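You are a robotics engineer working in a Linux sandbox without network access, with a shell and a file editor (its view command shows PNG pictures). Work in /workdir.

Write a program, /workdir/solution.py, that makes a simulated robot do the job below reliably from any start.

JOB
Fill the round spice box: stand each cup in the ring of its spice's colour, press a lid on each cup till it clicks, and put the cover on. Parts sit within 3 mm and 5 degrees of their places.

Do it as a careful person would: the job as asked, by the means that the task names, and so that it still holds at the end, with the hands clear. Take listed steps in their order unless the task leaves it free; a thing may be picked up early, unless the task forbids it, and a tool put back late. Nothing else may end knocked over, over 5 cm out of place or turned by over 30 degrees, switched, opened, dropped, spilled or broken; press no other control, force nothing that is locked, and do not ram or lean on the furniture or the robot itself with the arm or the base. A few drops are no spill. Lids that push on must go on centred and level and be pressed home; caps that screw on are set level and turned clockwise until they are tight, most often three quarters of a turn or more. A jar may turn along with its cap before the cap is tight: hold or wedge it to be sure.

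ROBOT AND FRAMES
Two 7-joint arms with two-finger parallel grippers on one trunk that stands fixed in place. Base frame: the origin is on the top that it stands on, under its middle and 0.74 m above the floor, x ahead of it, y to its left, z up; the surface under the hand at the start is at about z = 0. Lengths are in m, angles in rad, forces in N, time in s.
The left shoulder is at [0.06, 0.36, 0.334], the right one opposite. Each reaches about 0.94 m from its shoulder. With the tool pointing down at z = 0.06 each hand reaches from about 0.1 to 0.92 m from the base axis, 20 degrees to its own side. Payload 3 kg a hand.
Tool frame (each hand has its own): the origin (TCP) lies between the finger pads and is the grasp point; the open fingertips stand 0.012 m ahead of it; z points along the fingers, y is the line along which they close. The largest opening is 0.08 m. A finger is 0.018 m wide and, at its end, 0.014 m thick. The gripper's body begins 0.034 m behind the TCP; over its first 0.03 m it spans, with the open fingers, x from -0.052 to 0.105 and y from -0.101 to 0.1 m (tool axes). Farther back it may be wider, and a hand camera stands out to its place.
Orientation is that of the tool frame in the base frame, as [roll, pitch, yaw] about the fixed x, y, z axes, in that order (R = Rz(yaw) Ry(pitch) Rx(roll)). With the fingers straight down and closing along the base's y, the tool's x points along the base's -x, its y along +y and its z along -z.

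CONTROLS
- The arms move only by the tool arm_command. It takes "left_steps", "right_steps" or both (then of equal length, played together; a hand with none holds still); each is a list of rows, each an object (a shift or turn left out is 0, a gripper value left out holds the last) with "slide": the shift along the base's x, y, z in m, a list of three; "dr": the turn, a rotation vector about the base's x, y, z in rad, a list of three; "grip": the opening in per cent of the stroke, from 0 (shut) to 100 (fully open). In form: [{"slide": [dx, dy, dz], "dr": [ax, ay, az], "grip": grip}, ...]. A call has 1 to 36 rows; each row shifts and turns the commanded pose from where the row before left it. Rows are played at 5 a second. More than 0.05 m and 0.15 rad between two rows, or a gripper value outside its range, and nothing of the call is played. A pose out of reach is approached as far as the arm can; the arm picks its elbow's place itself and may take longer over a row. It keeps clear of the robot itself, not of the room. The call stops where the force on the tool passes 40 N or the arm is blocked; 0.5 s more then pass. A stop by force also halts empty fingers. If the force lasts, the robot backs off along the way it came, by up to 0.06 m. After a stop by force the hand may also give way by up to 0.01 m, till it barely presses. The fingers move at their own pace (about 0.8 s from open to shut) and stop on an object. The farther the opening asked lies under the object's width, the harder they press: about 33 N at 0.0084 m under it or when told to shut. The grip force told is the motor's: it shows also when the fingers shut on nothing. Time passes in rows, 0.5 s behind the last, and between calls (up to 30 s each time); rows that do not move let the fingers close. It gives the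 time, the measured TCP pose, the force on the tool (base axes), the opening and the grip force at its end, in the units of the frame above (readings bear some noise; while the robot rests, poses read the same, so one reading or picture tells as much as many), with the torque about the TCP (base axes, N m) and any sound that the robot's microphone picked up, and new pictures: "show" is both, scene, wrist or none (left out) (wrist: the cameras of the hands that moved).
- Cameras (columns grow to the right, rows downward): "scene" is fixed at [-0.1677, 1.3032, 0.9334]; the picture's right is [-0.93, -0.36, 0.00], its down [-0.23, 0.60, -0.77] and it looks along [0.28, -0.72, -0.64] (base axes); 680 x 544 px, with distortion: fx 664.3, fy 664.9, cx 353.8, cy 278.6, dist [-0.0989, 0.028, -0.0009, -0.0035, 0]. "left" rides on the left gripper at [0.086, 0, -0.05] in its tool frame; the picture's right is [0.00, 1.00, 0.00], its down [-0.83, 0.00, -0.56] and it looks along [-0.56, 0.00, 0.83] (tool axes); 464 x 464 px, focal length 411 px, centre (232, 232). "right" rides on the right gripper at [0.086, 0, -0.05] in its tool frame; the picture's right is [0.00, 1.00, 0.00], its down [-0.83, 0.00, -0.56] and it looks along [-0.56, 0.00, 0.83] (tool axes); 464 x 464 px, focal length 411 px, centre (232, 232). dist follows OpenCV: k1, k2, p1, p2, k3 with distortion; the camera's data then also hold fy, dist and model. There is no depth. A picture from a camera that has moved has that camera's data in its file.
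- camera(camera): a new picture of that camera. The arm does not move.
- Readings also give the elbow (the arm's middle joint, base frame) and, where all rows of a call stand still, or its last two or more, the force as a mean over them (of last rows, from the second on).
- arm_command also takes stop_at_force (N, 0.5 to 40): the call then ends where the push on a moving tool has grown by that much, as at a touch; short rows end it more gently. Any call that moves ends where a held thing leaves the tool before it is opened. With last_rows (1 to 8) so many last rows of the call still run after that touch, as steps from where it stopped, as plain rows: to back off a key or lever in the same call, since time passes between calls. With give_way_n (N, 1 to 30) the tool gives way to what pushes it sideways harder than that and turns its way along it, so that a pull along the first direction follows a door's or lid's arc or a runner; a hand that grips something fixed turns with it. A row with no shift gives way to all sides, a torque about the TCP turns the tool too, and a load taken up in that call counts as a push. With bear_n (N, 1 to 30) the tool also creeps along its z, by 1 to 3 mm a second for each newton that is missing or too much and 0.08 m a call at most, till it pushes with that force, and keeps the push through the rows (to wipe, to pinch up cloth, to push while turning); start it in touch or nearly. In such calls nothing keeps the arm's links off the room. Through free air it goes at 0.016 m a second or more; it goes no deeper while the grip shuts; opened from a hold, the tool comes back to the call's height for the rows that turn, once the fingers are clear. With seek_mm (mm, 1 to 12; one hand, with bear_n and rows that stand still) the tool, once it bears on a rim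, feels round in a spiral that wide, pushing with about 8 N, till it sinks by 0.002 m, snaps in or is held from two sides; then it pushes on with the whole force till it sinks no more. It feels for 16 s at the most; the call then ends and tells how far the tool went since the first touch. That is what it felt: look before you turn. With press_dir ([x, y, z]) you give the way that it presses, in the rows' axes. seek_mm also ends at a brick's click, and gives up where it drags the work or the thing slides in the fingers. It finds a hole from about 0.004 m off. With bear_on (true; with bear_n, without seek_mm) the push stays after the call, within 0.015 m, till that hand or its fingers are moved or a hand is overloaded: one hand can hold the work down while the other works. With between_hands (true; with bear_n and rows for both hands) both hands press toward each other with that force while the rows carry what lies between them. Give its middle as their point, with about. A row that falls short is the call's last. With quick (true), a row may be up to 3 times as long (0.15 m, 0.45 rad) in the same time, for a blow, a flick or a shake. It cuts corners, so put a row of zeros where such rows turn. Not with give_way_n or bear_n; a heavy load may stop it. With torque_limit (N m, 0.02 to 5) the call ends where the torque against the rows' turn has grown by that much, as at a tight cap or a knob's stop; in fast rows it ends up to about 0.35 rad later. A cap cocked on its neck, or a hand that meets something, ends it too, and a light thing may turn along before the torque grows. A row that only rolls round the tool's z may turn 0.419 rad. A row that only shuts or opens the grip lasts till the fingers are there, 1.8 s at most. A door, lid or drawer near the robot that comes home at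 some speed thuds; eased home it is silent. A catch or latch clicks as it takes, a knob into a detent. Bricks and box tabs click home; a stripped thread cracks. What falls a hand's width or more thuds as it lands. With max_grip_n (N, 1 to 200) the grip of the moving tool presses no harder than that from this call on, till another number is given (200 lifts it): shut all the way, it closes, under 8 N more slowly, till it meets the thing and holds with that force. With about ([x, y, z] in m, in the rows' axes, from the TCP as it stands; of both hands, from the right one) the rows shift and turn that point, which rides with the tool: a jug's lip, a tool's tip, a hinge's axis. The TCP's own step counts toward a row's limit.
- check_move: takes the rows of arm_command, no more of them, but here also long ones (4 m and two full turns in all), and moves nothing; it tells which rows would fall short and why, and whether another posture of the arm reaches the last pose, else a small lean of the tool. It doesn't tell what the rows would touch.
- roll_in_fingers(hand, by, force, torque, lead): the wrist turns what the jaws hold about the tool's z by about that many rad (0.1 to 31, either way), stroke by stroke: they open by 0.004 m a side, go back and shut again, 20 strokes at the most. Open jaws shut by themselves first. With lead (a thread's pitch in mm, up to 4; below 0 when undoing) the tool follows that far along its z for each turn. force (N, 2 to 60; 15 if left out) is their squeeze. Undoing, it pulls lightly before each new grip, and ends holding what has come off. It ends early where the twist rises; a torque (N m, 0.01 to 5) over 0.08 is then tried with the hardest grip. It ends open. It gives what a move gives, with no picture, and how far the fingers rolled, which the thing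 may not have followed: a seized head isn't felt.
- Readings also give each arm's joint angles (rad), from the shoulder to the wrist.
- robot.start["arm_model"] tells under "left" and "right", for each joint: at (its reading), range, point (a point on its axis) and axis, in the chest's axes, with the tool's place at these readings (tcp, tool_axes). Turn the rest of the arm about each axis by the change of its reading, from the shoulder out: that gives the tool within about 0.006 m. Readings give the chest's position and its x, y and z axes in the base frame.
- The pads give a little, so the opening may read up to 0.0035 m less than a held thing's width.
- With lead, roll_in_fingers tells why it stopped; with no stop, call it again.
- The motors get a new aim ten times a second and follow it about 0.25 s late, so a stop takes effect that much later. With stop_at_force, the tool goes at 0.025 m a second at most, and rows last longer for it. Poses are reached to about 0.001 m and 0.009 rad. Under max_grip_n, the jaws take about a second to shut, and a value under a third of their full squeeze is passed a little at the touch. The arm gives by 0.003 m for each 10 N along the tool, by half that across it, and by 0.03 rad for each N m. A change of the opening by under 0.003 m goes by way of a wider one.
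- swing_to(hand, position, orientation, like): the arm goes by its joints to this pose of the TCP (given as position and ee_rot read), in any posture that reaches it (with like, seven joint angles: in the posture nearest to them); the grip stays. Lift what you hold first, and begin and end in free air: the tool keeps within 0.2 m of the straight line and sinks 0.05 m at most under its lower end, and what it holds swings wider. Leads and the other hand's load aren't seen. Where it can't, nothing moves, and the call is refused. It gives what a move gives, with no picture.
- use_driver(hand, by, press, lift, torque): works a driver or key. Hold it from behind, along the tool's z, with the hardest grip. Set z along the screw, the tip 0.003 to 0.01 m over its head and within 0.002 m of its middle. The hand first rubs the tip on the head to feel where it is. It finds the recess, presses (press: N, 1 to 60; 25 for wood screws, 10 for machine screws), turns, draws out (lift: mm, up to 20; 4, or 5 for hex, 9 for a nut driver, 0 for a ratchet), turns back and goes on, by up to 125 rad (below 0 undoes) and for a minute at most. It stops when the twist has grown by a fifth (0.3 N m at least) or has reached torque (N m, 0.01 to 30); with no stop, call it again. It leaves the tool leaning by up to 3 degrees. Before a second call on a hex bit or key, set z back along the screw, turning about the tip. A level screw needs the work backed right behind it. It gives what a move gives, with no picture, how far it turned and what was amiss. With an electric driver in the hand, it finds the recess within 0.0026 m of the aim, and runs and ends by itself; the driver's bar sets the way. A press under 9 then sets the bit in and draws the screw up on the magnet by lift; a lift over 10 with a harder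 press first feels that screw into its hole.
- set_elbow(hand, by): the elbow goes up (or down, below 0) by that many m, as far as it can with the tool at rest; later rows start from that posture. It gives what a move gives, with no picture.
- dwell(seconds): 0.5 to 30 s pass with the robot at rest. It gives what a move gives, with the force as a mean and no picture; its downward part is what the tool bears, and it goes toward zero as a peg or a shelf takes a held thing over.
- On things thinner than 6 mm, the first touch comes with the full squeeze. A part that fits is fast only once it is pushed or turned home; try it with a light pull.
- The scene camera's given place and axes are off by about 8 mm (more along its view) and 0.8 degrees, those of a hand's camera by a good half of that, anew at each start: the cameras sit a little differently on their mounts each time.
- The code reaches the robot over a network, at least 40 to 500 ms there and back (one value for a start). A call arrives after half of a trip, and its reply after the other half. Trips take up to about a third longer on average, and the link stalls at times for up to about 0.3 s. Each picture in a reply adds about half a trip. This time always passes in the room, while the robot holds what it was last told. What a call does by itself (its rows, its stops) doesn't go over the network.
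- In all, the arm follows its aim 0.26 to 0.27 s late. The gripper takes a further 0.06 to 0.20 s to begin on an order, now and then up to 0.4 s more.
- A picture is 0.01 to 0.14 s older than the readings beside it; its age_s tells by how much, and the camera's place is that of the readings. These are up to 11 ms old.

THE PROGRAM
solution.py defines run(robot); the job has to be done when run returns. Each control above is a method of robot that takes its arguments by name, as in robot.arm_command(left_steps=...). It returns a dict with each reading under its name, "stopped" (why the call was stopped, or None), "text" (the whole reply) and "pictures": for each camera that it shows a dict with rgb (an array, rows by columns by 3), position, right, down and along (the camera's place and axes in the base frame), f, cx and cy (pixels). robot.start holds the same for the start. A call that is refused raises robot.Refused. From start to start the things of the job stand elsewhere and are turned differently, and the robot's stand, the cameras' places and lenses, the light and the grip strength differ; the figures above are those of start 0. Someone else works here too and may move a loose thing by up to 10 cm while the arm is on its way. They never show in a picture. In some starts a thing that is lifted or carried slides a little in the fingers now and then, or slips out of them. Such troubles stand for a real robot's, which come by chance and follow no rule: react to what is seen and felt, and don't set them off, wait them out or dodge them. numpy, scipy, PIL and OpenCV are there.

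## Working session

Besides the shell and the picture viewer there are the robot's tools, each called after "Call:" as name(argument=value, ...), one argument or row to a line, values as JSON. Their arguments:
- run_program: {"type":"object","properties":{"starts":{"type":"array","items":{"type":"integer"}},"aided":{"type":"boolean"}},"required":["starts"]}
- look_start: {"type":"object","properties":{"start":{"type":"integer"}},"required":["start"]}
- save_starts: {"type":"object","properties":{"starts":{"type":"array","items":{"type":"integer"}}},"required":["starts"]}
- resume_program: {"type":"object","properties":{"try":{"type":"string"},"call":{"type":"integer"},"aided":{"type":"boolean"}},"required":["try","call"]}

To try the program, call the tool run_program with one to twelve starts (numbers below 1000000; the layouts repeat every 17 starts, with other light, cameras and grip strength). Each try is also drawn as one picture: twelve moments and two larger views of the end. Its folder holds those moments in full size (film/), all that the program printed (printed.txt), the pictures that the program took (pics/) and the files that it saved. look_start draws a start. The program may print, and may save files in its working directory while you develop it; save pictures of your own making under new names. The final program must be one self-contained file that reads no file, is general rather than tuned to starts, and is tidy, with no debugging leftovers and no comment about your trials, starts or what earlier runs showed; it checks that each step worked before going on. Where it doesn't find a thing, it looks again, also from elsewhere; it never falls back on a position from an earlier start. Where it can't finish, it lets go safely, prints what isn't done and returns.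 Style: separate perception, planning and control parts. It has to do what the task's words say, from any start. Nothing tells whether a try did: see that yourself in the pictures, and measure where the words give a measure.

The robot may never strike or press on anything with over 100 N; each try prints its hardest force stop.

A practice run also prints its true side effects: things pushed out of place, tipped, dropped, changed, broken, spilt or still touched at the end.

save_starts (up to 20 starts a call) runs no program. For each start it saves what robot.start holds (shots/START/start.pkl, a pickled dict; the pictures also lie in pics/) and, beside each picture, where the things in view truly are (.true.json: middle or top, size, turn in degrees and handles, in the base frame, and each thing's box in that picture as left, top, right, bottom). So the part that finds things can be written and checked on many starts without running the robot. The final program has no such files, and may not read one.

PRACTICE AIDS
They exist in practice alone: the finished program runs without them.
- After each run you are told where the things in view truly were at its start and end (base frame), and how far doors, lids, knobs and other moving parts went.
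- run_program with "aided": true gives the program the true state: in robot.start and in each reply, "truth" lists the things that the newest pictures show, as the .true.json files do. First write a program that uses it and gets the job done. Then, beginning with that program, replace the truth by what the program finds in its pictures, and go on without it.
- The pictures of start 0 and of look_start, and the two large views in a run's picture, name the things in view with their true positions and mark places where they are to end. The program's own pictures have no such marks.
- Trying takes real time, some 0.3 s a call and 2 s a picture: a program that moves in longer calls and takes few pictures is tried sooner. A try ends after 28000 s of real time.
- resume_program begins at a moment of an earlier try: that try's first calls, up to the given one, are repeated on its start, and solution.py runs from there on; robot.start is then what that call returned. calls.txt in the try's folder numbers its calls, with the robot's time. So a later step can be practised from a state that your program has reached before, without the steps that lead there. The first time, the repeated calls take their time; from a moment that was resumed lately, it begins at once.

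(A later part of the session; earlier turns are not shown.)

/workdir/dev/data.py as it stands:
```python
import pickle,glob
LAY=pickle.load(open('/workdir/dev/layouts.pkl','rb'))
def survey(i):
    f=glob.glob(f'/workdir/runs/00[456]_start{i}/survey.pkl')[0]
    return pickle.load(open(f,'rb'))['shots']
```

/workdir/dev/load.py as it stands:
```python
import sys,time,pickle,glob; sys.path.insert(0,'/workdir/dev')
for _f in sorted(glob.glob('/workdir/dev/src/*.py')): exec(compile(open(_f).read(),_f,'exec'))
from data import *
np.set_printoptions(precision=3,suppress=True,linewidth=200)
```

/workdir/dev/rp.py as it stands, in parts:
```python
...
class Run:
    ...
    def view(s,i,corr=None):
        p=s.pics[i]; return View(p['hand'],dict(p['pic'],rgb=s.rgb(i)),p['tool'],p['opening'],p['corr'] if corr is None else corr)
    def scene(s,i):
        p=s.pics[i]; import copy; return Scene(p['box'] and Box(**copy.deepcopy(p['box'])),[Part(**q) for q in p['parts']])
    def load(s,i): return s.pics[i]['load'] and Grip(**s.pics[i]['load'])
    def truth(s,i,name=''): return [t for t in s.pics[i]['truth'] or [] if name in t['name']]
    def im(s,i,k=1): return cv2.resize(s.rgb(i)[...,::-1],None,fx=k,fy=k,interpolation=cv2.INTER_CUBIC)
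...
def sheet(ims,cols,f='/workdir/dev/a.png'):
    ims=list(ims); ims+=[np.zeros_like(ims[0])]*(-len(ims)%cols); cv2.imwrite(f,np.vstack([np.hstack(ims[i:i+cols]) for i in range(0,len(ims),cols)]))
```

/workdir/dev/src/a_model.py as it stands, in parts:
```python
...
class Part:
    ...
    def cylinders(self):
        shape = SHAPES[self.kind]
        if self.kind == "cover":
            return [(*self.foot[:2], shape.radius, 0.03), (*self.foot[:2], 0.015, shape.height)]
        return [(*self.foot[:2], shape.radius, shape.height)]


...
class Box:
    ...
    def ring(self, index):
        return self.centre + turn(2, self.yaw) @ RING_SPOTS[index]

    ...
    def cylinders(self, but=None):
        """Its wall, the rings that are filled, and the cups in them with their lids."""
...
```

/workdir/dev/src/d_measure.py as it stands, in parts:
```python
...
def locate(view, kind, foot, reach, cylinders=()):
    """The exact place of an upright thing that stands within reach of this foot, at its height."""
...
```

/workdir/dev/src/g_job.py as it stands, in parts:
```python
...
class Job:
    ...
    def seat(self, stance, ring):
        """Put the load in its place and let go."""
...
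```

```bash
cd /workdir; grep -v -E "hover|entry|low fix" runs/017_start0/printed.txt | cut -c1-200 | sed -n '3,200p' | grep -E "STOP|HEARD|REFUS|^[a-z]|take|pushed|looked" ; echo; sed -n '2,32p' runs/017_start5/printed.txt | cut -c1-230
```

```text
   148.7 #83 p21 take salt cup(0.401,-0.058 t4.3) [right lean 0.15 yaw 3.80 at [0.401, -0.058, 0.0] c0.2 m0.44] [right lean 0.15 yaw 4.32 at [0.335, 0.34, 0.004] c0.3 m0.70]
   209.4 #100 p24 pushed [0.12 0.24 0.41] False [0.4, -1.2, 4.2] False
   210.9 #101 p24 pushed [0.07 0.64 0.41] False [-0.2, 0.5, 0.0] True
   216.8 #105 p25 take turmeric cup(0.239,0.150 t2.6) [right lean -0.30 yaw 2.75 at [0.239, 0.15, 0.0] c0.1 m0.83] [right lean -0.30 yaw 2.61 at [0.28, 0.372, 0.004] c1.0 m0.42]
   253.5 #126 p28 pushed [ 0.8  -0.59  0.27] False [-1.0, 0.5, 0.4] True
   259.7 #130 p29 take chilli cup(0.331,0.177 t3.9) [right lean 0.00 yaw 1.96 at [0.331, 0.177, 0.0] c0.1 m1.05] [right lean 0.00 yaw 3.92 at [0.279, 0.308, 0.004] c0.5 m0.73]
   295.1 #150 p32 pushed [0.19 0.55 0.  ] False [-0.9, 0.9, 3.0] False
   296.3 #151 p32 pushed [0.47 0.77 0.  ] False [0.7, -1.0, 0.6] True
   302.7 #155 p33 take cardamom cup(0.097,0.095 t1.8) [right lean 0.00 yaw 3.93 at [0.097, 0.095, 0.0] c0.3 m0.59] [right lean 0.00 yaw 8.11 at [0.335, 0.276, 0.004] c0.3 m0.88]
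   339.1 #176 p36 pushed [0.2  1.22 0.11] False [0.1, -0.1, 0.6] True
   345.0 #180 p37 take pepper cup(0.230,-0.074 t2.4) [right lean -0.15 yaw 4.19 at [0.23, -0.074, 0.0] c0.6 m0.32] [right lean -0.15 yaw 2.87 at [0.39, 0.308, 0.004] c0.4 m0.69]
   383.7 #201 p40 pushed [-0.72  0.74  0.21] False [1.4, -0.7, 0.2] True
   389.8 #205 p41 take coriander cup(0.319,-0.026 t1.6) [right lean 0.15 yaw 2.23 at [0.319, -0.026, 0.0] c0.1 m0.45] [right lean 0.15 yaw 3.92 at [0.39, 0.372, 0.004] c0.5 m0.53]
   422.1 #220 p44 pushed [0.31 0.05 0.05] False [0.5, -1.4, 3.1] False
   423.3 #221 p44 pushed [0.31 0.45 0.15] False [0.1, -0.2, 0.4] True
   429.4 #225 p45 take cinnamon cup(0.432,0.102 t3.2) [right lean 0.30 yaw 3.93 at [0.432, 0.102, 0.0] c0.1 m0.60] [right lean 0.30 yaw 4.71 at [0.335, 0.404, 0.004] c2.0 m0.44]
cinnamon cup: the box or the hold isn't as planned
   468.6 #248 p49 pushed [1.22 0.87 9.39] False [-0.9, -0.9, -0.9] True
   469.9 #249 p49 pushed [0.95 0.66 9.09] False [-0.5, -0.4, -0.4] True
   471.4 #250 p49 pushed [1.02 0.74 9.09] False [-0.5, -2.0, -0.1] True
cinnamon cup: it didn't go home
   489.2 #259 p50 pushed [-0.26  0.57  0.58] False [0.4, -0.7, 0.8] True
   511.1 #271 p52 take  lid(0.300,0.071 t5.5) [right lean 0.00 yaw 3.67 at [0.3, 0.071, 0.0] c0.1 m0.66] [right lean 0.00 yaw 4.72 at [0.335, 0.34, 0.037] c1.2 m0.44]
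   553.3 #292 p55 pushed [0.86 0.71 0.72] True [0.1, -0.8, 1.3] True
   559.4 #296 p56 take  lid(0.506,0.370 t3.9) [left lean -0.15 yaw 0.00 at [0.506, 0.37, 0.0] c1.0 m0.43] [left lean -0.15 yaw 6.02 at [0.44, 0.18, 0.0] c0.3 m0.36]
   607.4 #323 p59 take  lid(0.440,0.180 t99.0) [right lean -0.30 yaw 1.57 at [0.44, 0.18, 0.0] c0.3 m0.81] [right lean -0.30 yaw 2.62 at [0.28, 0.372, 0.037] c1.5 m0.45]
   631.4 #332 p60 STOPPED arm_command stopped in row 7 (right hand): the force on the tool passed its limit at 40 N (the readings are from after the stop); the commanded pose is now the measured one
lid: the fingers met something on the way down
   635.1 #333 p60 take  lid(0.439,0.180 t99.9) [right lean -0.30 yaw 1.31 at [0.439, 0.18, 0.0] c0.2 m0.74] [right lean -0.30 yaw 2.62 at [0.28, 0.372, 0.037] c1.5 m0.45]
   666.3 #351 p63 pushed [-1.02  1.16  0.34] True [-0.7, -4.4, 9.5] False
   673.3 #355 p64 take  lid(0.228,0.525 t3.0) [left lean 0.60 yaw 0.65 at [0.228, 0.525, 0.0] c0.3 m0.26] [left lean 0.60 yaw 4.84 at [0.42, 0.16, 0.0] c0.2 m0.72]
   721.8 #381 p67 take  lid(0.421,0.160 t99.0) [right lean 0.00 yaw 2.49 at [0.421, 0.16, -0.0] c0.1 m0.94] [right lean 0.00 yaw 2.62 at [0.279, 0.308, 0.037] c1.4 m0.77]
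   764.7 #401 p70 pushed [0.36 1.15 0.23] True [0.1, -3.1, 7.8] False
   771.0 #405 p71 take  lid(0.151,0.454 t3.0) [left lean 0.86 yaw 0.79 at [0.151, 0.454, 0.0] c2.3 m0.15] [left lean 0.86 yaw 4.84 at [0.42, 0.16, 0.0] c1.2 m0.87]
   820.5 #430 p74 take  lid(0.420,0.159 t99.0) [right lean 0.00 yaw 2.49 at [0.42, 0.159, -0.0] c0.1 m0.97] [right lean 0.00 yaw 2.61 at [0.334, 0.277, 0.037] c1.2 m0.90]
   869.8 #455 p77 pushed [ 1.01 -0.24  0.29] True [-1.9, -4.2, 9.4] False
   876.8 #459 p78 take  lid(0.082,0.202 t2.7) [right lean -0.15 yaw 2.36 at [0.082, 0.202, 0.0] c0.7 m0.82] [right lean -0.15 yaw 6.80 at [0.39, 0.309, 0.037] c1.4 m0.80]
   912.2 #479 p81 pushed [ 0.12 -0.08  0.01] True [1.5, 0.3, 0.5] True
   918.1 #483 p82 take  lid(0.213,0.687 t2.0) [left lean 0.15 yaw 0.13 at [0.213, 0.687, 0.0] c0.2 m0.31] [left lean 0.15 yaw 5.76 at [0.39, 0.373, 0.037] c2.4 m0.29]
lid: the box or the hold isn't as planned
   977.8 #513 p86 pushed [ 0.15 -0.01  0.26] True [-0.4, -0.5, 0.0] True
   983.6 #517 p87 take  lid(0.096,0.703 t1.8) [left lean -0.15 yaw 5.24 at [0.096, 0.703, 0.0] c0.2 m0.28] [left lean -0.15 yaw 2.36 at [0.4, 0.16, 0.0] c0.1 m0.44]
  1029.9 #541 p90 take  lid(0.399,0.160 t99.0) [right lean 0.30 yaw 4.45 at [0.399, 0.16, 0.0] c0.1 m0.57] [right lean 0.30 yaw 4.71 at [0.335, 0.404, 0.037] c2.1 m0.44]
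  1076.5 #563 p93 pushed [ 0.66  0.18 -0.16] True [-1.5, -4.8, 9.5] False
  1098.0 #575 p95 take  cover(0.399,0.626 t1.9) [left lean 0.00 yaw 0.65 at [0.399, 0.626, 0.0] c0.4 m0.43] [left lean 0.00 yaw 5.24 at [0.38, 0.06, 0.0] c0.0 m0.46]
  1137.0 #594 p98 take  cover(0.380,0.061 t99.0) [right lean -0.15 yaw 1.70 at [0.38, 0.061, 0.0] c0.5 m0.69] [right lean -0.15 yaw 8.38 at [0.334, 0.341, 0.026] c0.4 m0.80]
cover: things aren't placed as they were
  1157.6 #602 p99 take  cover(0.379,0.061 t99.0) [right lean 0.30 yaw 4.19 at [0.379, 0.061, 0.0] c0.9 m0.44] [right lean 0.30 yaw 4.45 at [0.334, 0.341, 0.026] c0.8 m0.44]
  1192.0 #620 p102 pushed [0.89 0.72 1.53] False [0.2, -0.5, -1.3] True

   120.8 #63 p17 calibrated True {'left': array([-2.92,  0.8 , -7.6 , -2.27, -0.53, -8.3 ]), 'right': array([ 0., -0., -0.,  0.,  0.,  0.])} [334.84 439.74   0.  ] 149.98304399475532 ('salt', 'turmeric', 'chilli', 'cardamom', 'pep
   120.8 #63 p17 survey 12  cover(0.424,0.677 t0.9)  lid(0.340,0.851 t1.0)  lid(0.119,0.763 t0.9)  lid(0.050,0.595 t1.5)  lid(0.172,0.615 t1.8) pepper cup(0.180,0.483 t2.6)  lid(0.269,0.226 t2.8)  lid(0.462,0.211 t4.2)  lid(0.501,
   120.8 #63 p17 take salt cup(0.454,0.098 t2.4) [left lean 0.30 yaw 5.11 at [0.454, 0.098, 0.0] c0.1 m0.76] [left lean 0.30 yaw 6.41 at [0.335, 0.44, 0.004] c1.6 m0.23]
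   160.1 #68 p18 hover fix(0.4565,0.0986 s0.56 v1.00) [2.3  0.31 0.  ] salt
salt cup: the fingers met something on the way down
   168.3 #70 p18 take salt cup(0.457,0.099 t3.2) [left lean 0.30 yaw 5.11 at [0.457, 0.099, 0.0] c0.1 m0.77] [left lean 0.30 yaw 6.41 at [0.335, 0.44, 0.004] c1.6 m0.23]
   175.4 #74 p19 hover fix(0.4546,0.1021 s0.08 v1.00) [-1.95  3.5   0.  ] None
salt cup: it isn't where it was seen
   180.7 #78 p20 looked  lid(0.464,0.213 t5.0) salt cup(0.398,0.070 t1.6)
   180.7 #78 p20 take salt cup(0.398,0.070 t1.6) [left lean 0.30 yaw 4.97 at [0.398, 0.07, 0.0] c0.1 m0.66] [left lean 0.30 yaw 6.41 at [0.335, 0.44, 0.004] c1.6 m0.23]
   189.5 #82 p21 hover fix(0.3988,0.0695 s0.55 v1.00) [ 0.52 -0.38  0.  ] salt
   195.4 #85 p22 low fix(0.3994,0.0691 s0.65 v0.87) [ 0.59 -0.39  0.  ] [-1.24  0.29 -0.83]
   210.3 #96 p23 held [-0.43 -0.   -0.98] 0.0 0.65
   210.3 #96 p23 seat fix(0.3352,0.4400 s0.63 v0.71) [ 0.  0. -4.] [0.4  0.24 0.  ]
   217.3 #99 p23 entry [-0.26 -0.43 17.11]
   220.9 #100 p23 pushed [-0.15 -0.3   0.91] False [0.3, 0.1, 1.3] True
   227.1 #104 p24 seated fix(0.3347,0.4393 s0.56 v0.85) [-0.58 -0.68  0.  ]
   227.1 #104 p24 take turmeric cup(0.363,0.241 t4.0) [left lean 0.30 yaw 5.89 at [0.363, 0.241, 0.0] c0.3 m0.35] [left lean 0.30 yaw 6.02 at [0.28, 0.472, 0.004] c2.7 m0.15]
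   234.8 #108 p25 hover fix(0.3636,0.2404 s0.59 v1.00) [ 0.73 -0.44  0.  ] turmeric
   240.6 #111 p26 low fix(0.3642,0.2403 s0.65 v0.87) [ 0.6 -0.2  0. ] [-1.22  0.02 -0.33]
   252.1 #120 p27 held [-0.48 -0.19 -0.77] -0.001 0.63
   252.1 #120 p27 seat fix(0.2805,0.4715 s0.69 v0.70) [ 0.1  0.  -4. ] [ 0.16 -0.25  0.  ]
   257.0 #121 p27 entry [ 0.03  0.23 17.09]
   260.6 #122 p27 pushed [0.23 0.13 0.69] False [0.4, -0.3, 0.7] True
   266.6 #126 p28 seated fix(0.2800,0.4714 s0.52 v0.85) [-0.49 -0.1   0.  ]
   266.6 #126 p28 take chilli cup(0.103,0.105 t2.3) [right lean 0.45 yaw 0.39 at [0.103, 0.105, 0.0] c0.1 m0.74] [right lean 0.45 yaw 4.58 at [0.28, 0.408, 0.004] c2.8 m0.57]
   288.6 #135 p29 hover fix(0.1055,0.1047 s0.50 v1.00) [ 2.83 -0.43  0.  ] chilli
   294.4 #138 p30 low fix(0.1061,0.1057 s0.45 v0.81) [0.59 0.98 0.  ] [-1.28 -1.42  0.08]
   309.8 #147 p31 held [ 2.49 -2.   -3.69] -0.005 0.51
   309.8 #147 p31 seat fix(0.2789,0.4092 s0.49 v0.74) [-0.99 -0.1  -4.  ] [-0.59  1.28  0.  ]
   320.4 #148 p31 entry [-0.35 -0.13 17.41]
```

View /workdir/runs/017_start0/film.png

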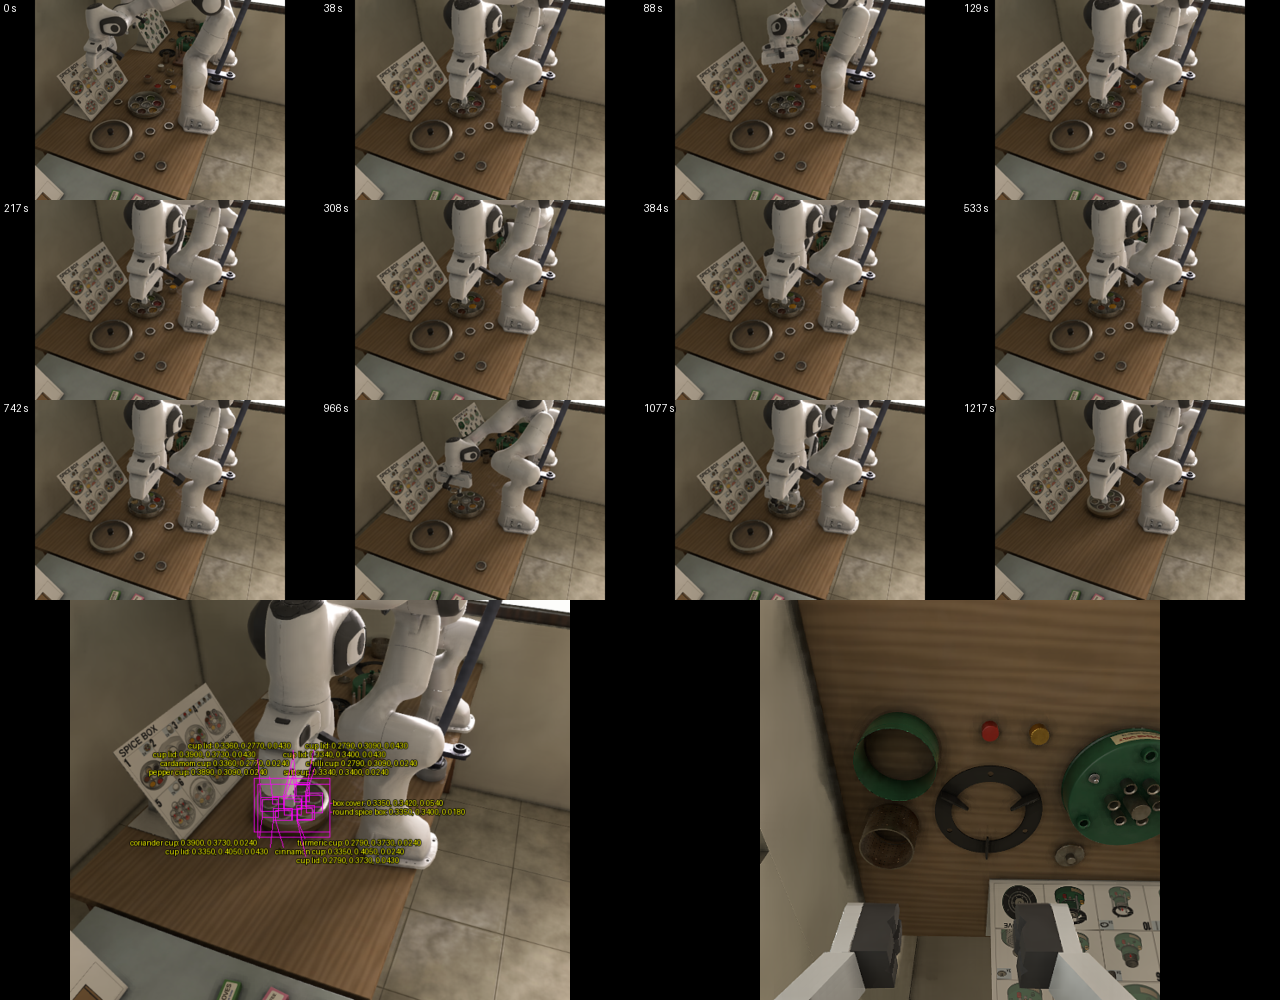

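```bash
cd /workdir; cat > dev/t1.py <<'E'
exec(open('/workdir/dev/rp.py').read())
def show(R,a,b,name):
    for i in range(a,b):
        n,k,r=R.log[i]; 
        if n=='camera': print(i+1,'camera'); continue
        h='left' if 'left_steps' in k or k.get('hand')=='left' else 'right'
        st=k.get(h+'_steps'); 
        print(i+1,n,h,r.get('time_s'),len(st) if st else '', st and np.round(np.sum([s.get('slide',[0,0,0]) for s in st],0),4), r.get(h+'_position'),r.get(h+'_ee_rot'),r.get(h+'_wrist_force'),r.get(h+'_opening'),r.get(h+'_joint angles'),(r.get('stopped') or '')[:70],[(t['name'],t['centre']) for t in r.get('truth') or [] if name in t['name']][:8])
R=Run('017_start0'); show(R,327,334,'xx'); print(R.truth(60))
R5=Run('017_start5'); show(R5,63,75,'salt')
sheet([R.im(60),R.im(61),R5.im(18),R5.im(19)],2)
E
python3 dev/t1.py; sed -n '/p4[5-9]/p' runs/017_start0/printed.txt | cut -c1-200
```

```text
328 swing_to right 624.5  None [0.441, 0.1638, 0.0912] [3.136, 0.3, -1.573] [0.2, 0.8, 0.0] 0.0543 [0.497, 0.63, 0.422, 2.007, -0.117, 0.328, -0.644]  []
329 arm_command right 625.6 1 [0 0 0] [0.441, 0.1636, 0.0912] [3.138, 0.3, -1.573] [-1.0, 0.1, -0.4] 0.0675 [0.496, 0.63, 0.422, 2.009, -0.119, 0.326, -0.644]  []
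330 dwell right 626.7  None [0.4411, 0.1636, 0.0912] [3.138, 0.3, -1.573] [0.6, 0.3, -0.1] 0.0675 [0.496, 0.63, 0.422, 2.009, -0.119, 0.326, -0.644]  []
331 camera
332 arm_command right 631.4 7 [-0.002  0.015 -0.075] [0.4394, 0.1774, 0.0148] [-3.138, 0.304, -1.571] [1.0, -0.3, 0.2] 0.0675 [0.588, 0.819, 0.339, 1.909, -0.168, 0.222, -0.614] stopped in row 7 (right hand): the force on the tool passed its limit  []
333 arm_command right 635.1 7 [-0.    -0.016  0.075] [0.441, 0.1614, 0.0906] [-3.138, 0.304, -1.571] [0.3, -0.2, 0.8] 0.0675 [0.49, 0.628, 0.424, 2.019, -0.131, 0.312, -0.637]  []
334 swing_to right 639.5  None [0.4348, 0.1633, 0.0908] [3.142, 0.3, -1.834] [-1.0, 0.0, -0.2] 0.0675 [0.597, 0.599, 0.326, 2.049, -0.199, 0.251, -0.276]  []
[{'name': 'round spice box', 'centre': [0.335, 0.34, 0.018], 'size': [0.215, 0.215, 0.035], 'yaw': -90.0, 'tilt': 0, 'foot_top_z': [0.0, 0.035]}, {'name': 'salt cup', 'centre': [0.335, 0.34, 0.024], 'size': [0.048, 0.048, 0.04], 'yaw': -91.0, 'tilt': 0, 'foot_top_z': [0.004, 0.044]}, {'name': 'turmeric cup', 'centre': [0.281, 0.372, 0.024], 'size': [0.048, 0.048, 0.04], 'yaw': -162.0, 'tilt': 0, 'foot_top_z': [0.004, 0.044]}, {'name': 'chilli cup', 'centre': [0.279, 0.309, 0.024], 'size': [0.048, 0.048, 0.04], 'yaw': 37.0, 'tilt': 0, 'foot_top_z': [0.004, 0.044]}, {'name': 'cardamom cup', 'centre': [0.335, 0.278, 0.024], 'size': [0.048, 0.048, 0.04], 'yaw': -25.0, 'tilt': 0, 'foot_top_z': [0.004, 0.044]}, {'name': 'pepper cup', 'centre': [0.389, 0.309, 0.024], 'size': [0.048, 0.048, 0.04], 'yaw': -81.0, 'tilt': 0, 'foot_top_z': [0.004, 0.044]}, {'name': 'coriander cup', 'centre': [0.39, 0.373, 0.024], 'size': [0.048, 0.048, 0.04], 'yaw': -139.0, 'tilt': 0, 'foot_top_z': [0.004, 0.044]}, {'name': 'cinnamon cup', 'centre': [0.334, 0.404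, 0.024], 'size': [0.048, 0.048, 0.04], 'yaw': 46.0, 'tilt': 0, 'foot_top_z': [0.004, 0.044]}, {'name': 'box cover', 'centre': [0.4, 0.626, 0.028], 'size': [0.217, 0.217, 0.055], 'yaw': 95.0, 'tilt': 0, 'foot_top_z': [0.0, 0.055]}, {'name': 'cup lid', 'centre': [0.335, 0.34, 0.043], 'size': [0.05, 0.05, 0.012], 'yaw': -134.0, 'tilt': 0, 'foot_top_z': [0.037, 0.049]}, {'name': 'cup lid', 'centre': [0.439, 0.18, 0.006], 'size': [0.05, 0.05, 0.012], 'yaw': 176.0, 'tilt': 0, 'foot_top_z': [0.0, 0.012]}, {'name': 'cup lid', 'centre': [0.229, 0.524, 0.006], 'size': [0.05, 0.05, 0.012], 'yaw': 75.0, 'tilt': 0, 'foot_top_z': [0.0, 0.012]}, {'name': 'cup lid', 'centre': [0.097, 0.703, 0.006], 'size': [0.05, 0.05, 0.012], 'yaw': 14.0, 'tilt': 0, 'foot_top_z': [0.0, 0.012]}, {'name': 'cup lid', 'centre': [0.153, 0.452, 0.006], 'size': [0.05, 0.05, 0.012], 'yaw': 169.0, 'tilt': 0, 'foot_top_z': [0.0, 0.012]}, {'name': 'cup lid', 'centre': [0.213, 0.687, 0.006], 'size': [0.05, 0.05, 0.012], 'yaw': -34.0, 'tilt': 0, 'foot_top_z': [0.0, 0.012]}, {'name': 'leaflet', 'centre': [0.656, 0.356, 0.133], 'size': [0.42, 0.193, 0.265], 'yaw': -91.0, 'tilt': 0, 'foot_top_z': [0.0, 0.265]}]
64 swing_to left 153.3  None [0.5419, 0.1688, 0.2815] [-2.435, 0.265, -2.077] [-0.2, -0.1, 0.8] 0.0801 [-1.114, 0.079, 1.791, 2.435, 1.613, -0.372, -0.136]  [('salt cup', [0.456, 0.1, 0.02])]
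65 swing_to left 157.8  None [0.4612, 0.0828, 0.1126] [3.14, -0.3, 1.963] [0.0, 0.2, -0.5] 0.0801 [1.127, 0.349, -0.476, 2.25, 0.01, 0.84, -0.532]  [('salt cup', [0.456, 0.1, 0.02])]
66 arm_command left 159.0 1 [0 0 0] [0.4612, 0.0827, 0.1127] [3.14, -0.3, 1.963] [1.1, 0.8, 0.6] 0.0652 [1.126, 0.349, -0.476, 2.25, 0.01, 0.84, -0.532]  [('salt cup', [0.456, 0.1, 0.02])]
67 dwell right 160.1  None [0.1061, -0.7441, 0.4572] [-3.129, 0.004, 3.138] [0.8, -0.2, 0.5] 0.0797 [-1.454, -0.553, 0.002, 2.293, 0.003, 1.389, -1.45]  [('salt cup', [0.456, 0.1, 0.02])]
68 camera
69 arm_command left 164.5 7 [-0.004  0.014 -0.075] [0.4581, 0.0967, 0.0543] [-3.142, -0.3, 1.963] [0.3, 0.5, 2.0] 0.0652 [1.068, 0.469, -0.424, 2.274, 0.063, 0.7, -0.571] stopped in row 7 (left hand): the force on the tool changed by as much [('salt cup', [0.399, 0.071, 0.02])]
70 arm_command left 168.3 7 [ 0.006 -0.014  0.075] [0.4638, 0.0811, 0.1294] [3.14, -0.3, 1.963] [-0.8, -0.1, 0.3] 0.0652 [1.101, 0.314, -0.456, 2.238, -0.021, 0.88, -0.515]  [('salt cup', [0.399, 0.071, 0.02])]
71 swing_to left 173.2  None [0.4635, 0.0823, 0.1133] [3.14, -0.3, 1.963] [-1.1, -1.0, 0.4] 0.0652 [1.089, 0.347, -0.443, 2.241, -0.005, 0.845, -0.522]  [('salt cup', [0.399, 0.071, 0.02])]
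72 arm_command left 174.2 1 [0 0 0] [0.4634, 0.0824, 0.1135] [3.14, -0.3, 1.963] [-0.2, -0.8, -0.5] 0.0652 [1.091, 0.347, -0.443, 2.243, -0.005, 0.843, -0.522]  [('salt cup', [0.399, 0.071, 0.02])]
73 dwell right 175.4  None [0.1061, -0.744, 0.4572] [-3.129, 0.004, 3.138] [-0.3, 0.5, -0.1] 0.0797 [-1.454, -0.553, 0.002, 2.293, 0.003, 1.389, -1.45]  [('salt cup', [0.399, 0.071, 0.02])]
74 camera
75 swing_to left 178.2  None [0.4654, 0.0901, 0.3132] [-3.141, -0.494, 2.362] [0.2, 0.4, 0.2] 0.0652 [0.641, 0.14, -0.021, 1.897, -0.073, 1.593, -0.145]  [('salt cup', [0.399, 0.071, 0.02])]
   429.4 #225 p45 seated fix(0.3904,0.3726 s0.57 v0.84) [0.48 0.67 0.  ]
   429.4 #225 p45 take cinnamon cup(0.432,0.102 t3.2) [right lean 0.30 yaw 3.93 at [0.432, 0.102, 0.0] c0.1 m0.60] [right lean 0.30 yaw 4.71 at [0.335, 0.404, 0.004] c2.0 m0.44]
   437.6 #229 p46 hover fix(0.4321,0.1017 s0.56 v1.00) [-0.29  0.05  0.  ] cinnamon
   443.1 #232 p47 low fix(0.4318,0.1016 s0.70 v0.90) [-0.34 -0.07  0.  ] [ 2.34 -0.68  0.28]
   456.2 #242 p48 held [ 0.08  0.01 -0.38] 0.004 0.67
   456.2 #242 p48 seat fix(0.3347,0.4036 s0.67 v0.71) [-0.1  0.  -4. ] [-0.26 -0.31  0.  ]
   460.2 #245 p49 held [-0.23  0.26 -0.28] 0.0 0.65
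   460.2 #245 p49 seat fix(0.3349,0.4036 s0.67 v0.71) [ 0.  0. -4.] [ 0.01 -0.03  0.  ]
   465.9 #247 p49 entry [ 0.32  0.07 16.89]
   468.6 #248 p49 pushed [1.22 0.87 9.39] False [-0.9, -0.9, -0.9] True
   469.9 #249 p49 pushed [0.95 0.66 9.09] False [-0.5, -0.4, -0.4] True
   471.4 #250 p49 pushed [1.02 0.74 9.09] False [-0.5, -2.0, -0.1] True
```

View /workdir/dev/a.png

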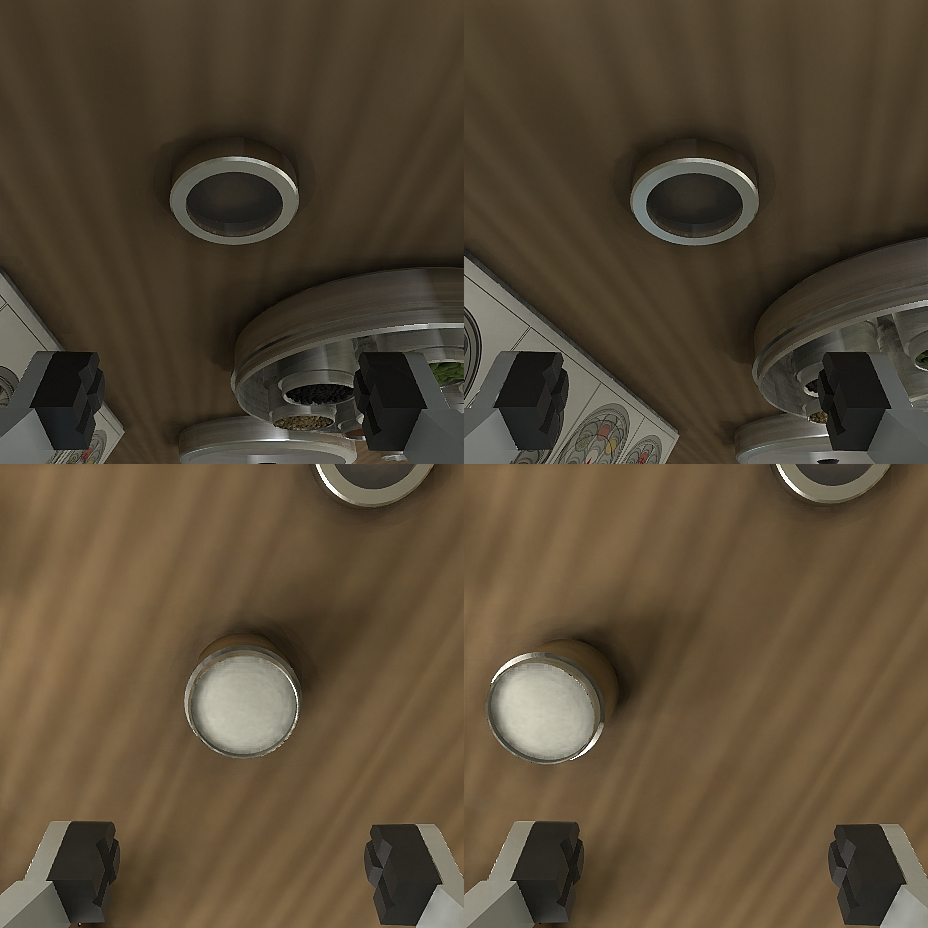

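```bash
cd /workdir; cat dev/load.py; cat > dev/t2.py <<'E'
exec(open('/workdir/dev/load.py').read())
def note(*a): pass
H=[pickle.load(open(f'/workdir/dev/heights{i}.pkl','rb')) for i in (0,1)]
print(type(H[0]), list(H[0].keys()) if isinstance(H[0],dict) else len(H[0]))
for i in range(17):
    print(i,[t['centre'][:2] for t in LAY[i] if 'round' in t['name']], end=' ')
E
python3 dev/t2.py
```

```text
import sys,time,pickle,glob; sys.path.insert(0,'/workdir/dev')
for _f in sorted(glob.glob('/workdir/dev/src/*.py')): exec(compile(open(_f).read(),_f,'exec'))
from data import *
np.set_printoptions(precision=3,suppress=True,linewidth=200)
<class 'dict'> [0, 2, 4, 6, 8, 10, 12, 14, 16]
0 [[0.335, 0.34]] 1 [[0.334, 0.009]] 2 [[0.367, -0.062]] 3 [[0.339, 0.336]] 4 [[0.422, 0.237]] 5 [[0.335, 0.44]] 6 [[0.335, -0.063]] 7 [[0.323, 0.347]] 8 [[0.335, -0.06]] 9 [[0.323, 0.35]] 10 [[0.335, 0.04]] 11 [[0.336, 0.128]] 12 [[0.342, 0.152]] 13 [[0.329, 0.453]] 14 [[0.359, 0.253]] 15 [[0.327, -0.049]] 16 [[0.323, 0.035]] 
```

```bash
cd /workdir; cat > dev/t1.py <<'E'
exec(open('/workdir/dev/rp.py').read())
R=Run('017_start0')
for i in (16,52,56,64,78,95,len(R.pics)-1):
    v=R.view(i,R.pics[-1]['corr'] if R.pics[i]['hand']==R.pics[-1]['hand'] else R.pics[88]['corr']); box=R.scene(max(i,30)).box
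    print(i,v.hand,sorted(box.filled),sorted(box.lidded))
    for kind in ('ring','cup','lid'):
        fx=[locate(v,kind,box.ring(r) if kind=='ring' else box.seat(kind,r),0.002,(box if i>30 else replace(box,filled=frozenset())).cylinders(but=r)) for r in range(7)]
        print('  ',kind,' '.join(f'{f.score:.2f}/{f.shown:.1f}' for f in fx))
    f=locate(v,'cover',box.seat('cover',0),0.004); print('   cover',f.score,f.shown,(f.foot-box.centre)*1e3)
sheet([R.im(i) for i in (52,95,len(R.pics)-1)],3)
E
python3 dev/t1.py
```

```text
16 left [0, 1] []
   ring 0.64/1.0 0.66/1.0 0.67/1.0 0.68/1.0 0.64/1.0 0.64/1.0 0.67/0.9
   cup 0.27/1.0 0.11/1.0 0.15/1.0 0.34/1.0 0.42/1.0 0.26/1.0 0.13/0.8
   lid 0.14/1.0 -0.01/1.0 0.01/1.0 0.23/1.0 0.35/1.0 0.16/1.0 -0.08/0.7
   cover 0.18575431775742207 0.7108910891089109 [-1.128  0.903 26.   ]
52 left [0, 1, 2, 3, 4, 5, 6] []
   ring 0.41/0.5 0.41/0.5 0.48/0.5 0.42/0.6 0.33/0.6 0.27/0.6 0.36/0.6
   cup 0.48/0.9 0.49/0.9 0.50/0.9 0.51/0.8 0.52/0.8 0.54/0.8 0.51/0.8
   lid 0.40/1.0 0.37/1.0 0.47/1.0 0.31/1.0 0.33/1.0 0.30/1.0 0.35/1.0
   cover 0.36645249995762846 0.9698189134808853 [-4.136  0.118 26.   ]
56 right [0, 1, 2, 3, 4, 5, 6] [0]
   ring 0.27/0.6 0.36/0.6 0.24/0.5 0.18/0.4 0.22/0.5 0.28/0.6 0.49/0.4
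   cup 0.30/0.8 0.37/0.8 0.56/0.8 0.52/0.8 0.58/0.8 0.41/0.8 0.56/0.6
   lid 0.55/1.0 0.24/1.0 0.23/1.0 0.24/1.0 0.22/1.0 0.28/1.0 0.28/0.7
   cover 0.05690927938650518 0.4752475247524752 [ 3.411  4.398 26.   ]
64 right [0, 1, 2, 3, 4, 5, 6] [0, 1]
   ring 0.25/0.3 0.21/0.4 0.20/0.5 0.00/0.0 0.00/0.0 0.00/0.0 0.20/0.5
   cup 0.26/0.4 0.29/0.8 0.56/0.8 0.00/0.0 0.00/0.0 0.00/0.0 0.62/0.7
   lid 0.70/0.6 0.75/1.0 0.25/0.9 0.00/0.0 0.00/0.0 0.00/0.0 0.26/0.8
   cover 0.15010838015137715 0.4592445328031809 [-0.682 -1.773 26.   ]
78 right [0, 1, 2, 3, 4, 5, 6] [0, 1, 2, 3]
   ring 0.17/0.4 0.09/0.2 0.17/0.4 0.24/0.6 0.26/0.6 0.28/0.1 0.24/0.1
   cup 0.28/0.8 0.18/0.4 0.24/0.8 0.26/0.8 0.57/0.8 0.63/0.2 0.42/0.2
   lid 0.54/1.0 0.48/0.5 0.69/1.0 0.72/1.0 0.17/0.9 0.37/0.2 0.29/0.2
   cover 0.1526811271419476 0.5326732673267327 [ 4.182 -3.982 26.   ]
95 left [0, 1, 2, 3, 4, 5, 6] [0, 1, 2, 3, 4, 5, 6]
   ring 0.31/0.5 0.36/0.5 0.35/0.5 0.35/0.6 0.27/0.6 0.25/0.6 0.34/0.6
   cup 0.27/0.9 0.32/0.9 0.30/0.9 0.35/0.8 0.35/0.8 0.38/0.8 0.41/0.8
   lid 0.58/1.0 0.60/1.0 0.59/1.0 0.59/1.0 0.63/1.0 0.61/1.0 0.59/1.0
   cover 0.36822192126255066 0.9698189134808853 [-1.659 -1.185 26.   ]
104 left [0, 1, 2, 3, 4, 5, 6] [0, 1, 2, 3, 4, 5, 6]
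   ring 0.36/0.5 0.43/0.5 0.34/0.5 0.37/0.6 0.31/0.6 0.30/0.6 0.36/0.6
   cup 0.34/0.9 0.33/0.9 0.39/0.9 0.38/0.8 0.37/0.8 0.39/0.8 0.35/0.8
   lid 0.52/1.0 0.67/1.0 0.67/1.0 0.63/1.0 0.61/1.0 0.59/1.0 0.61/1.0
   cover 0.7989559622171266 1.0 [ 0.827  0.827 26.   ]
```

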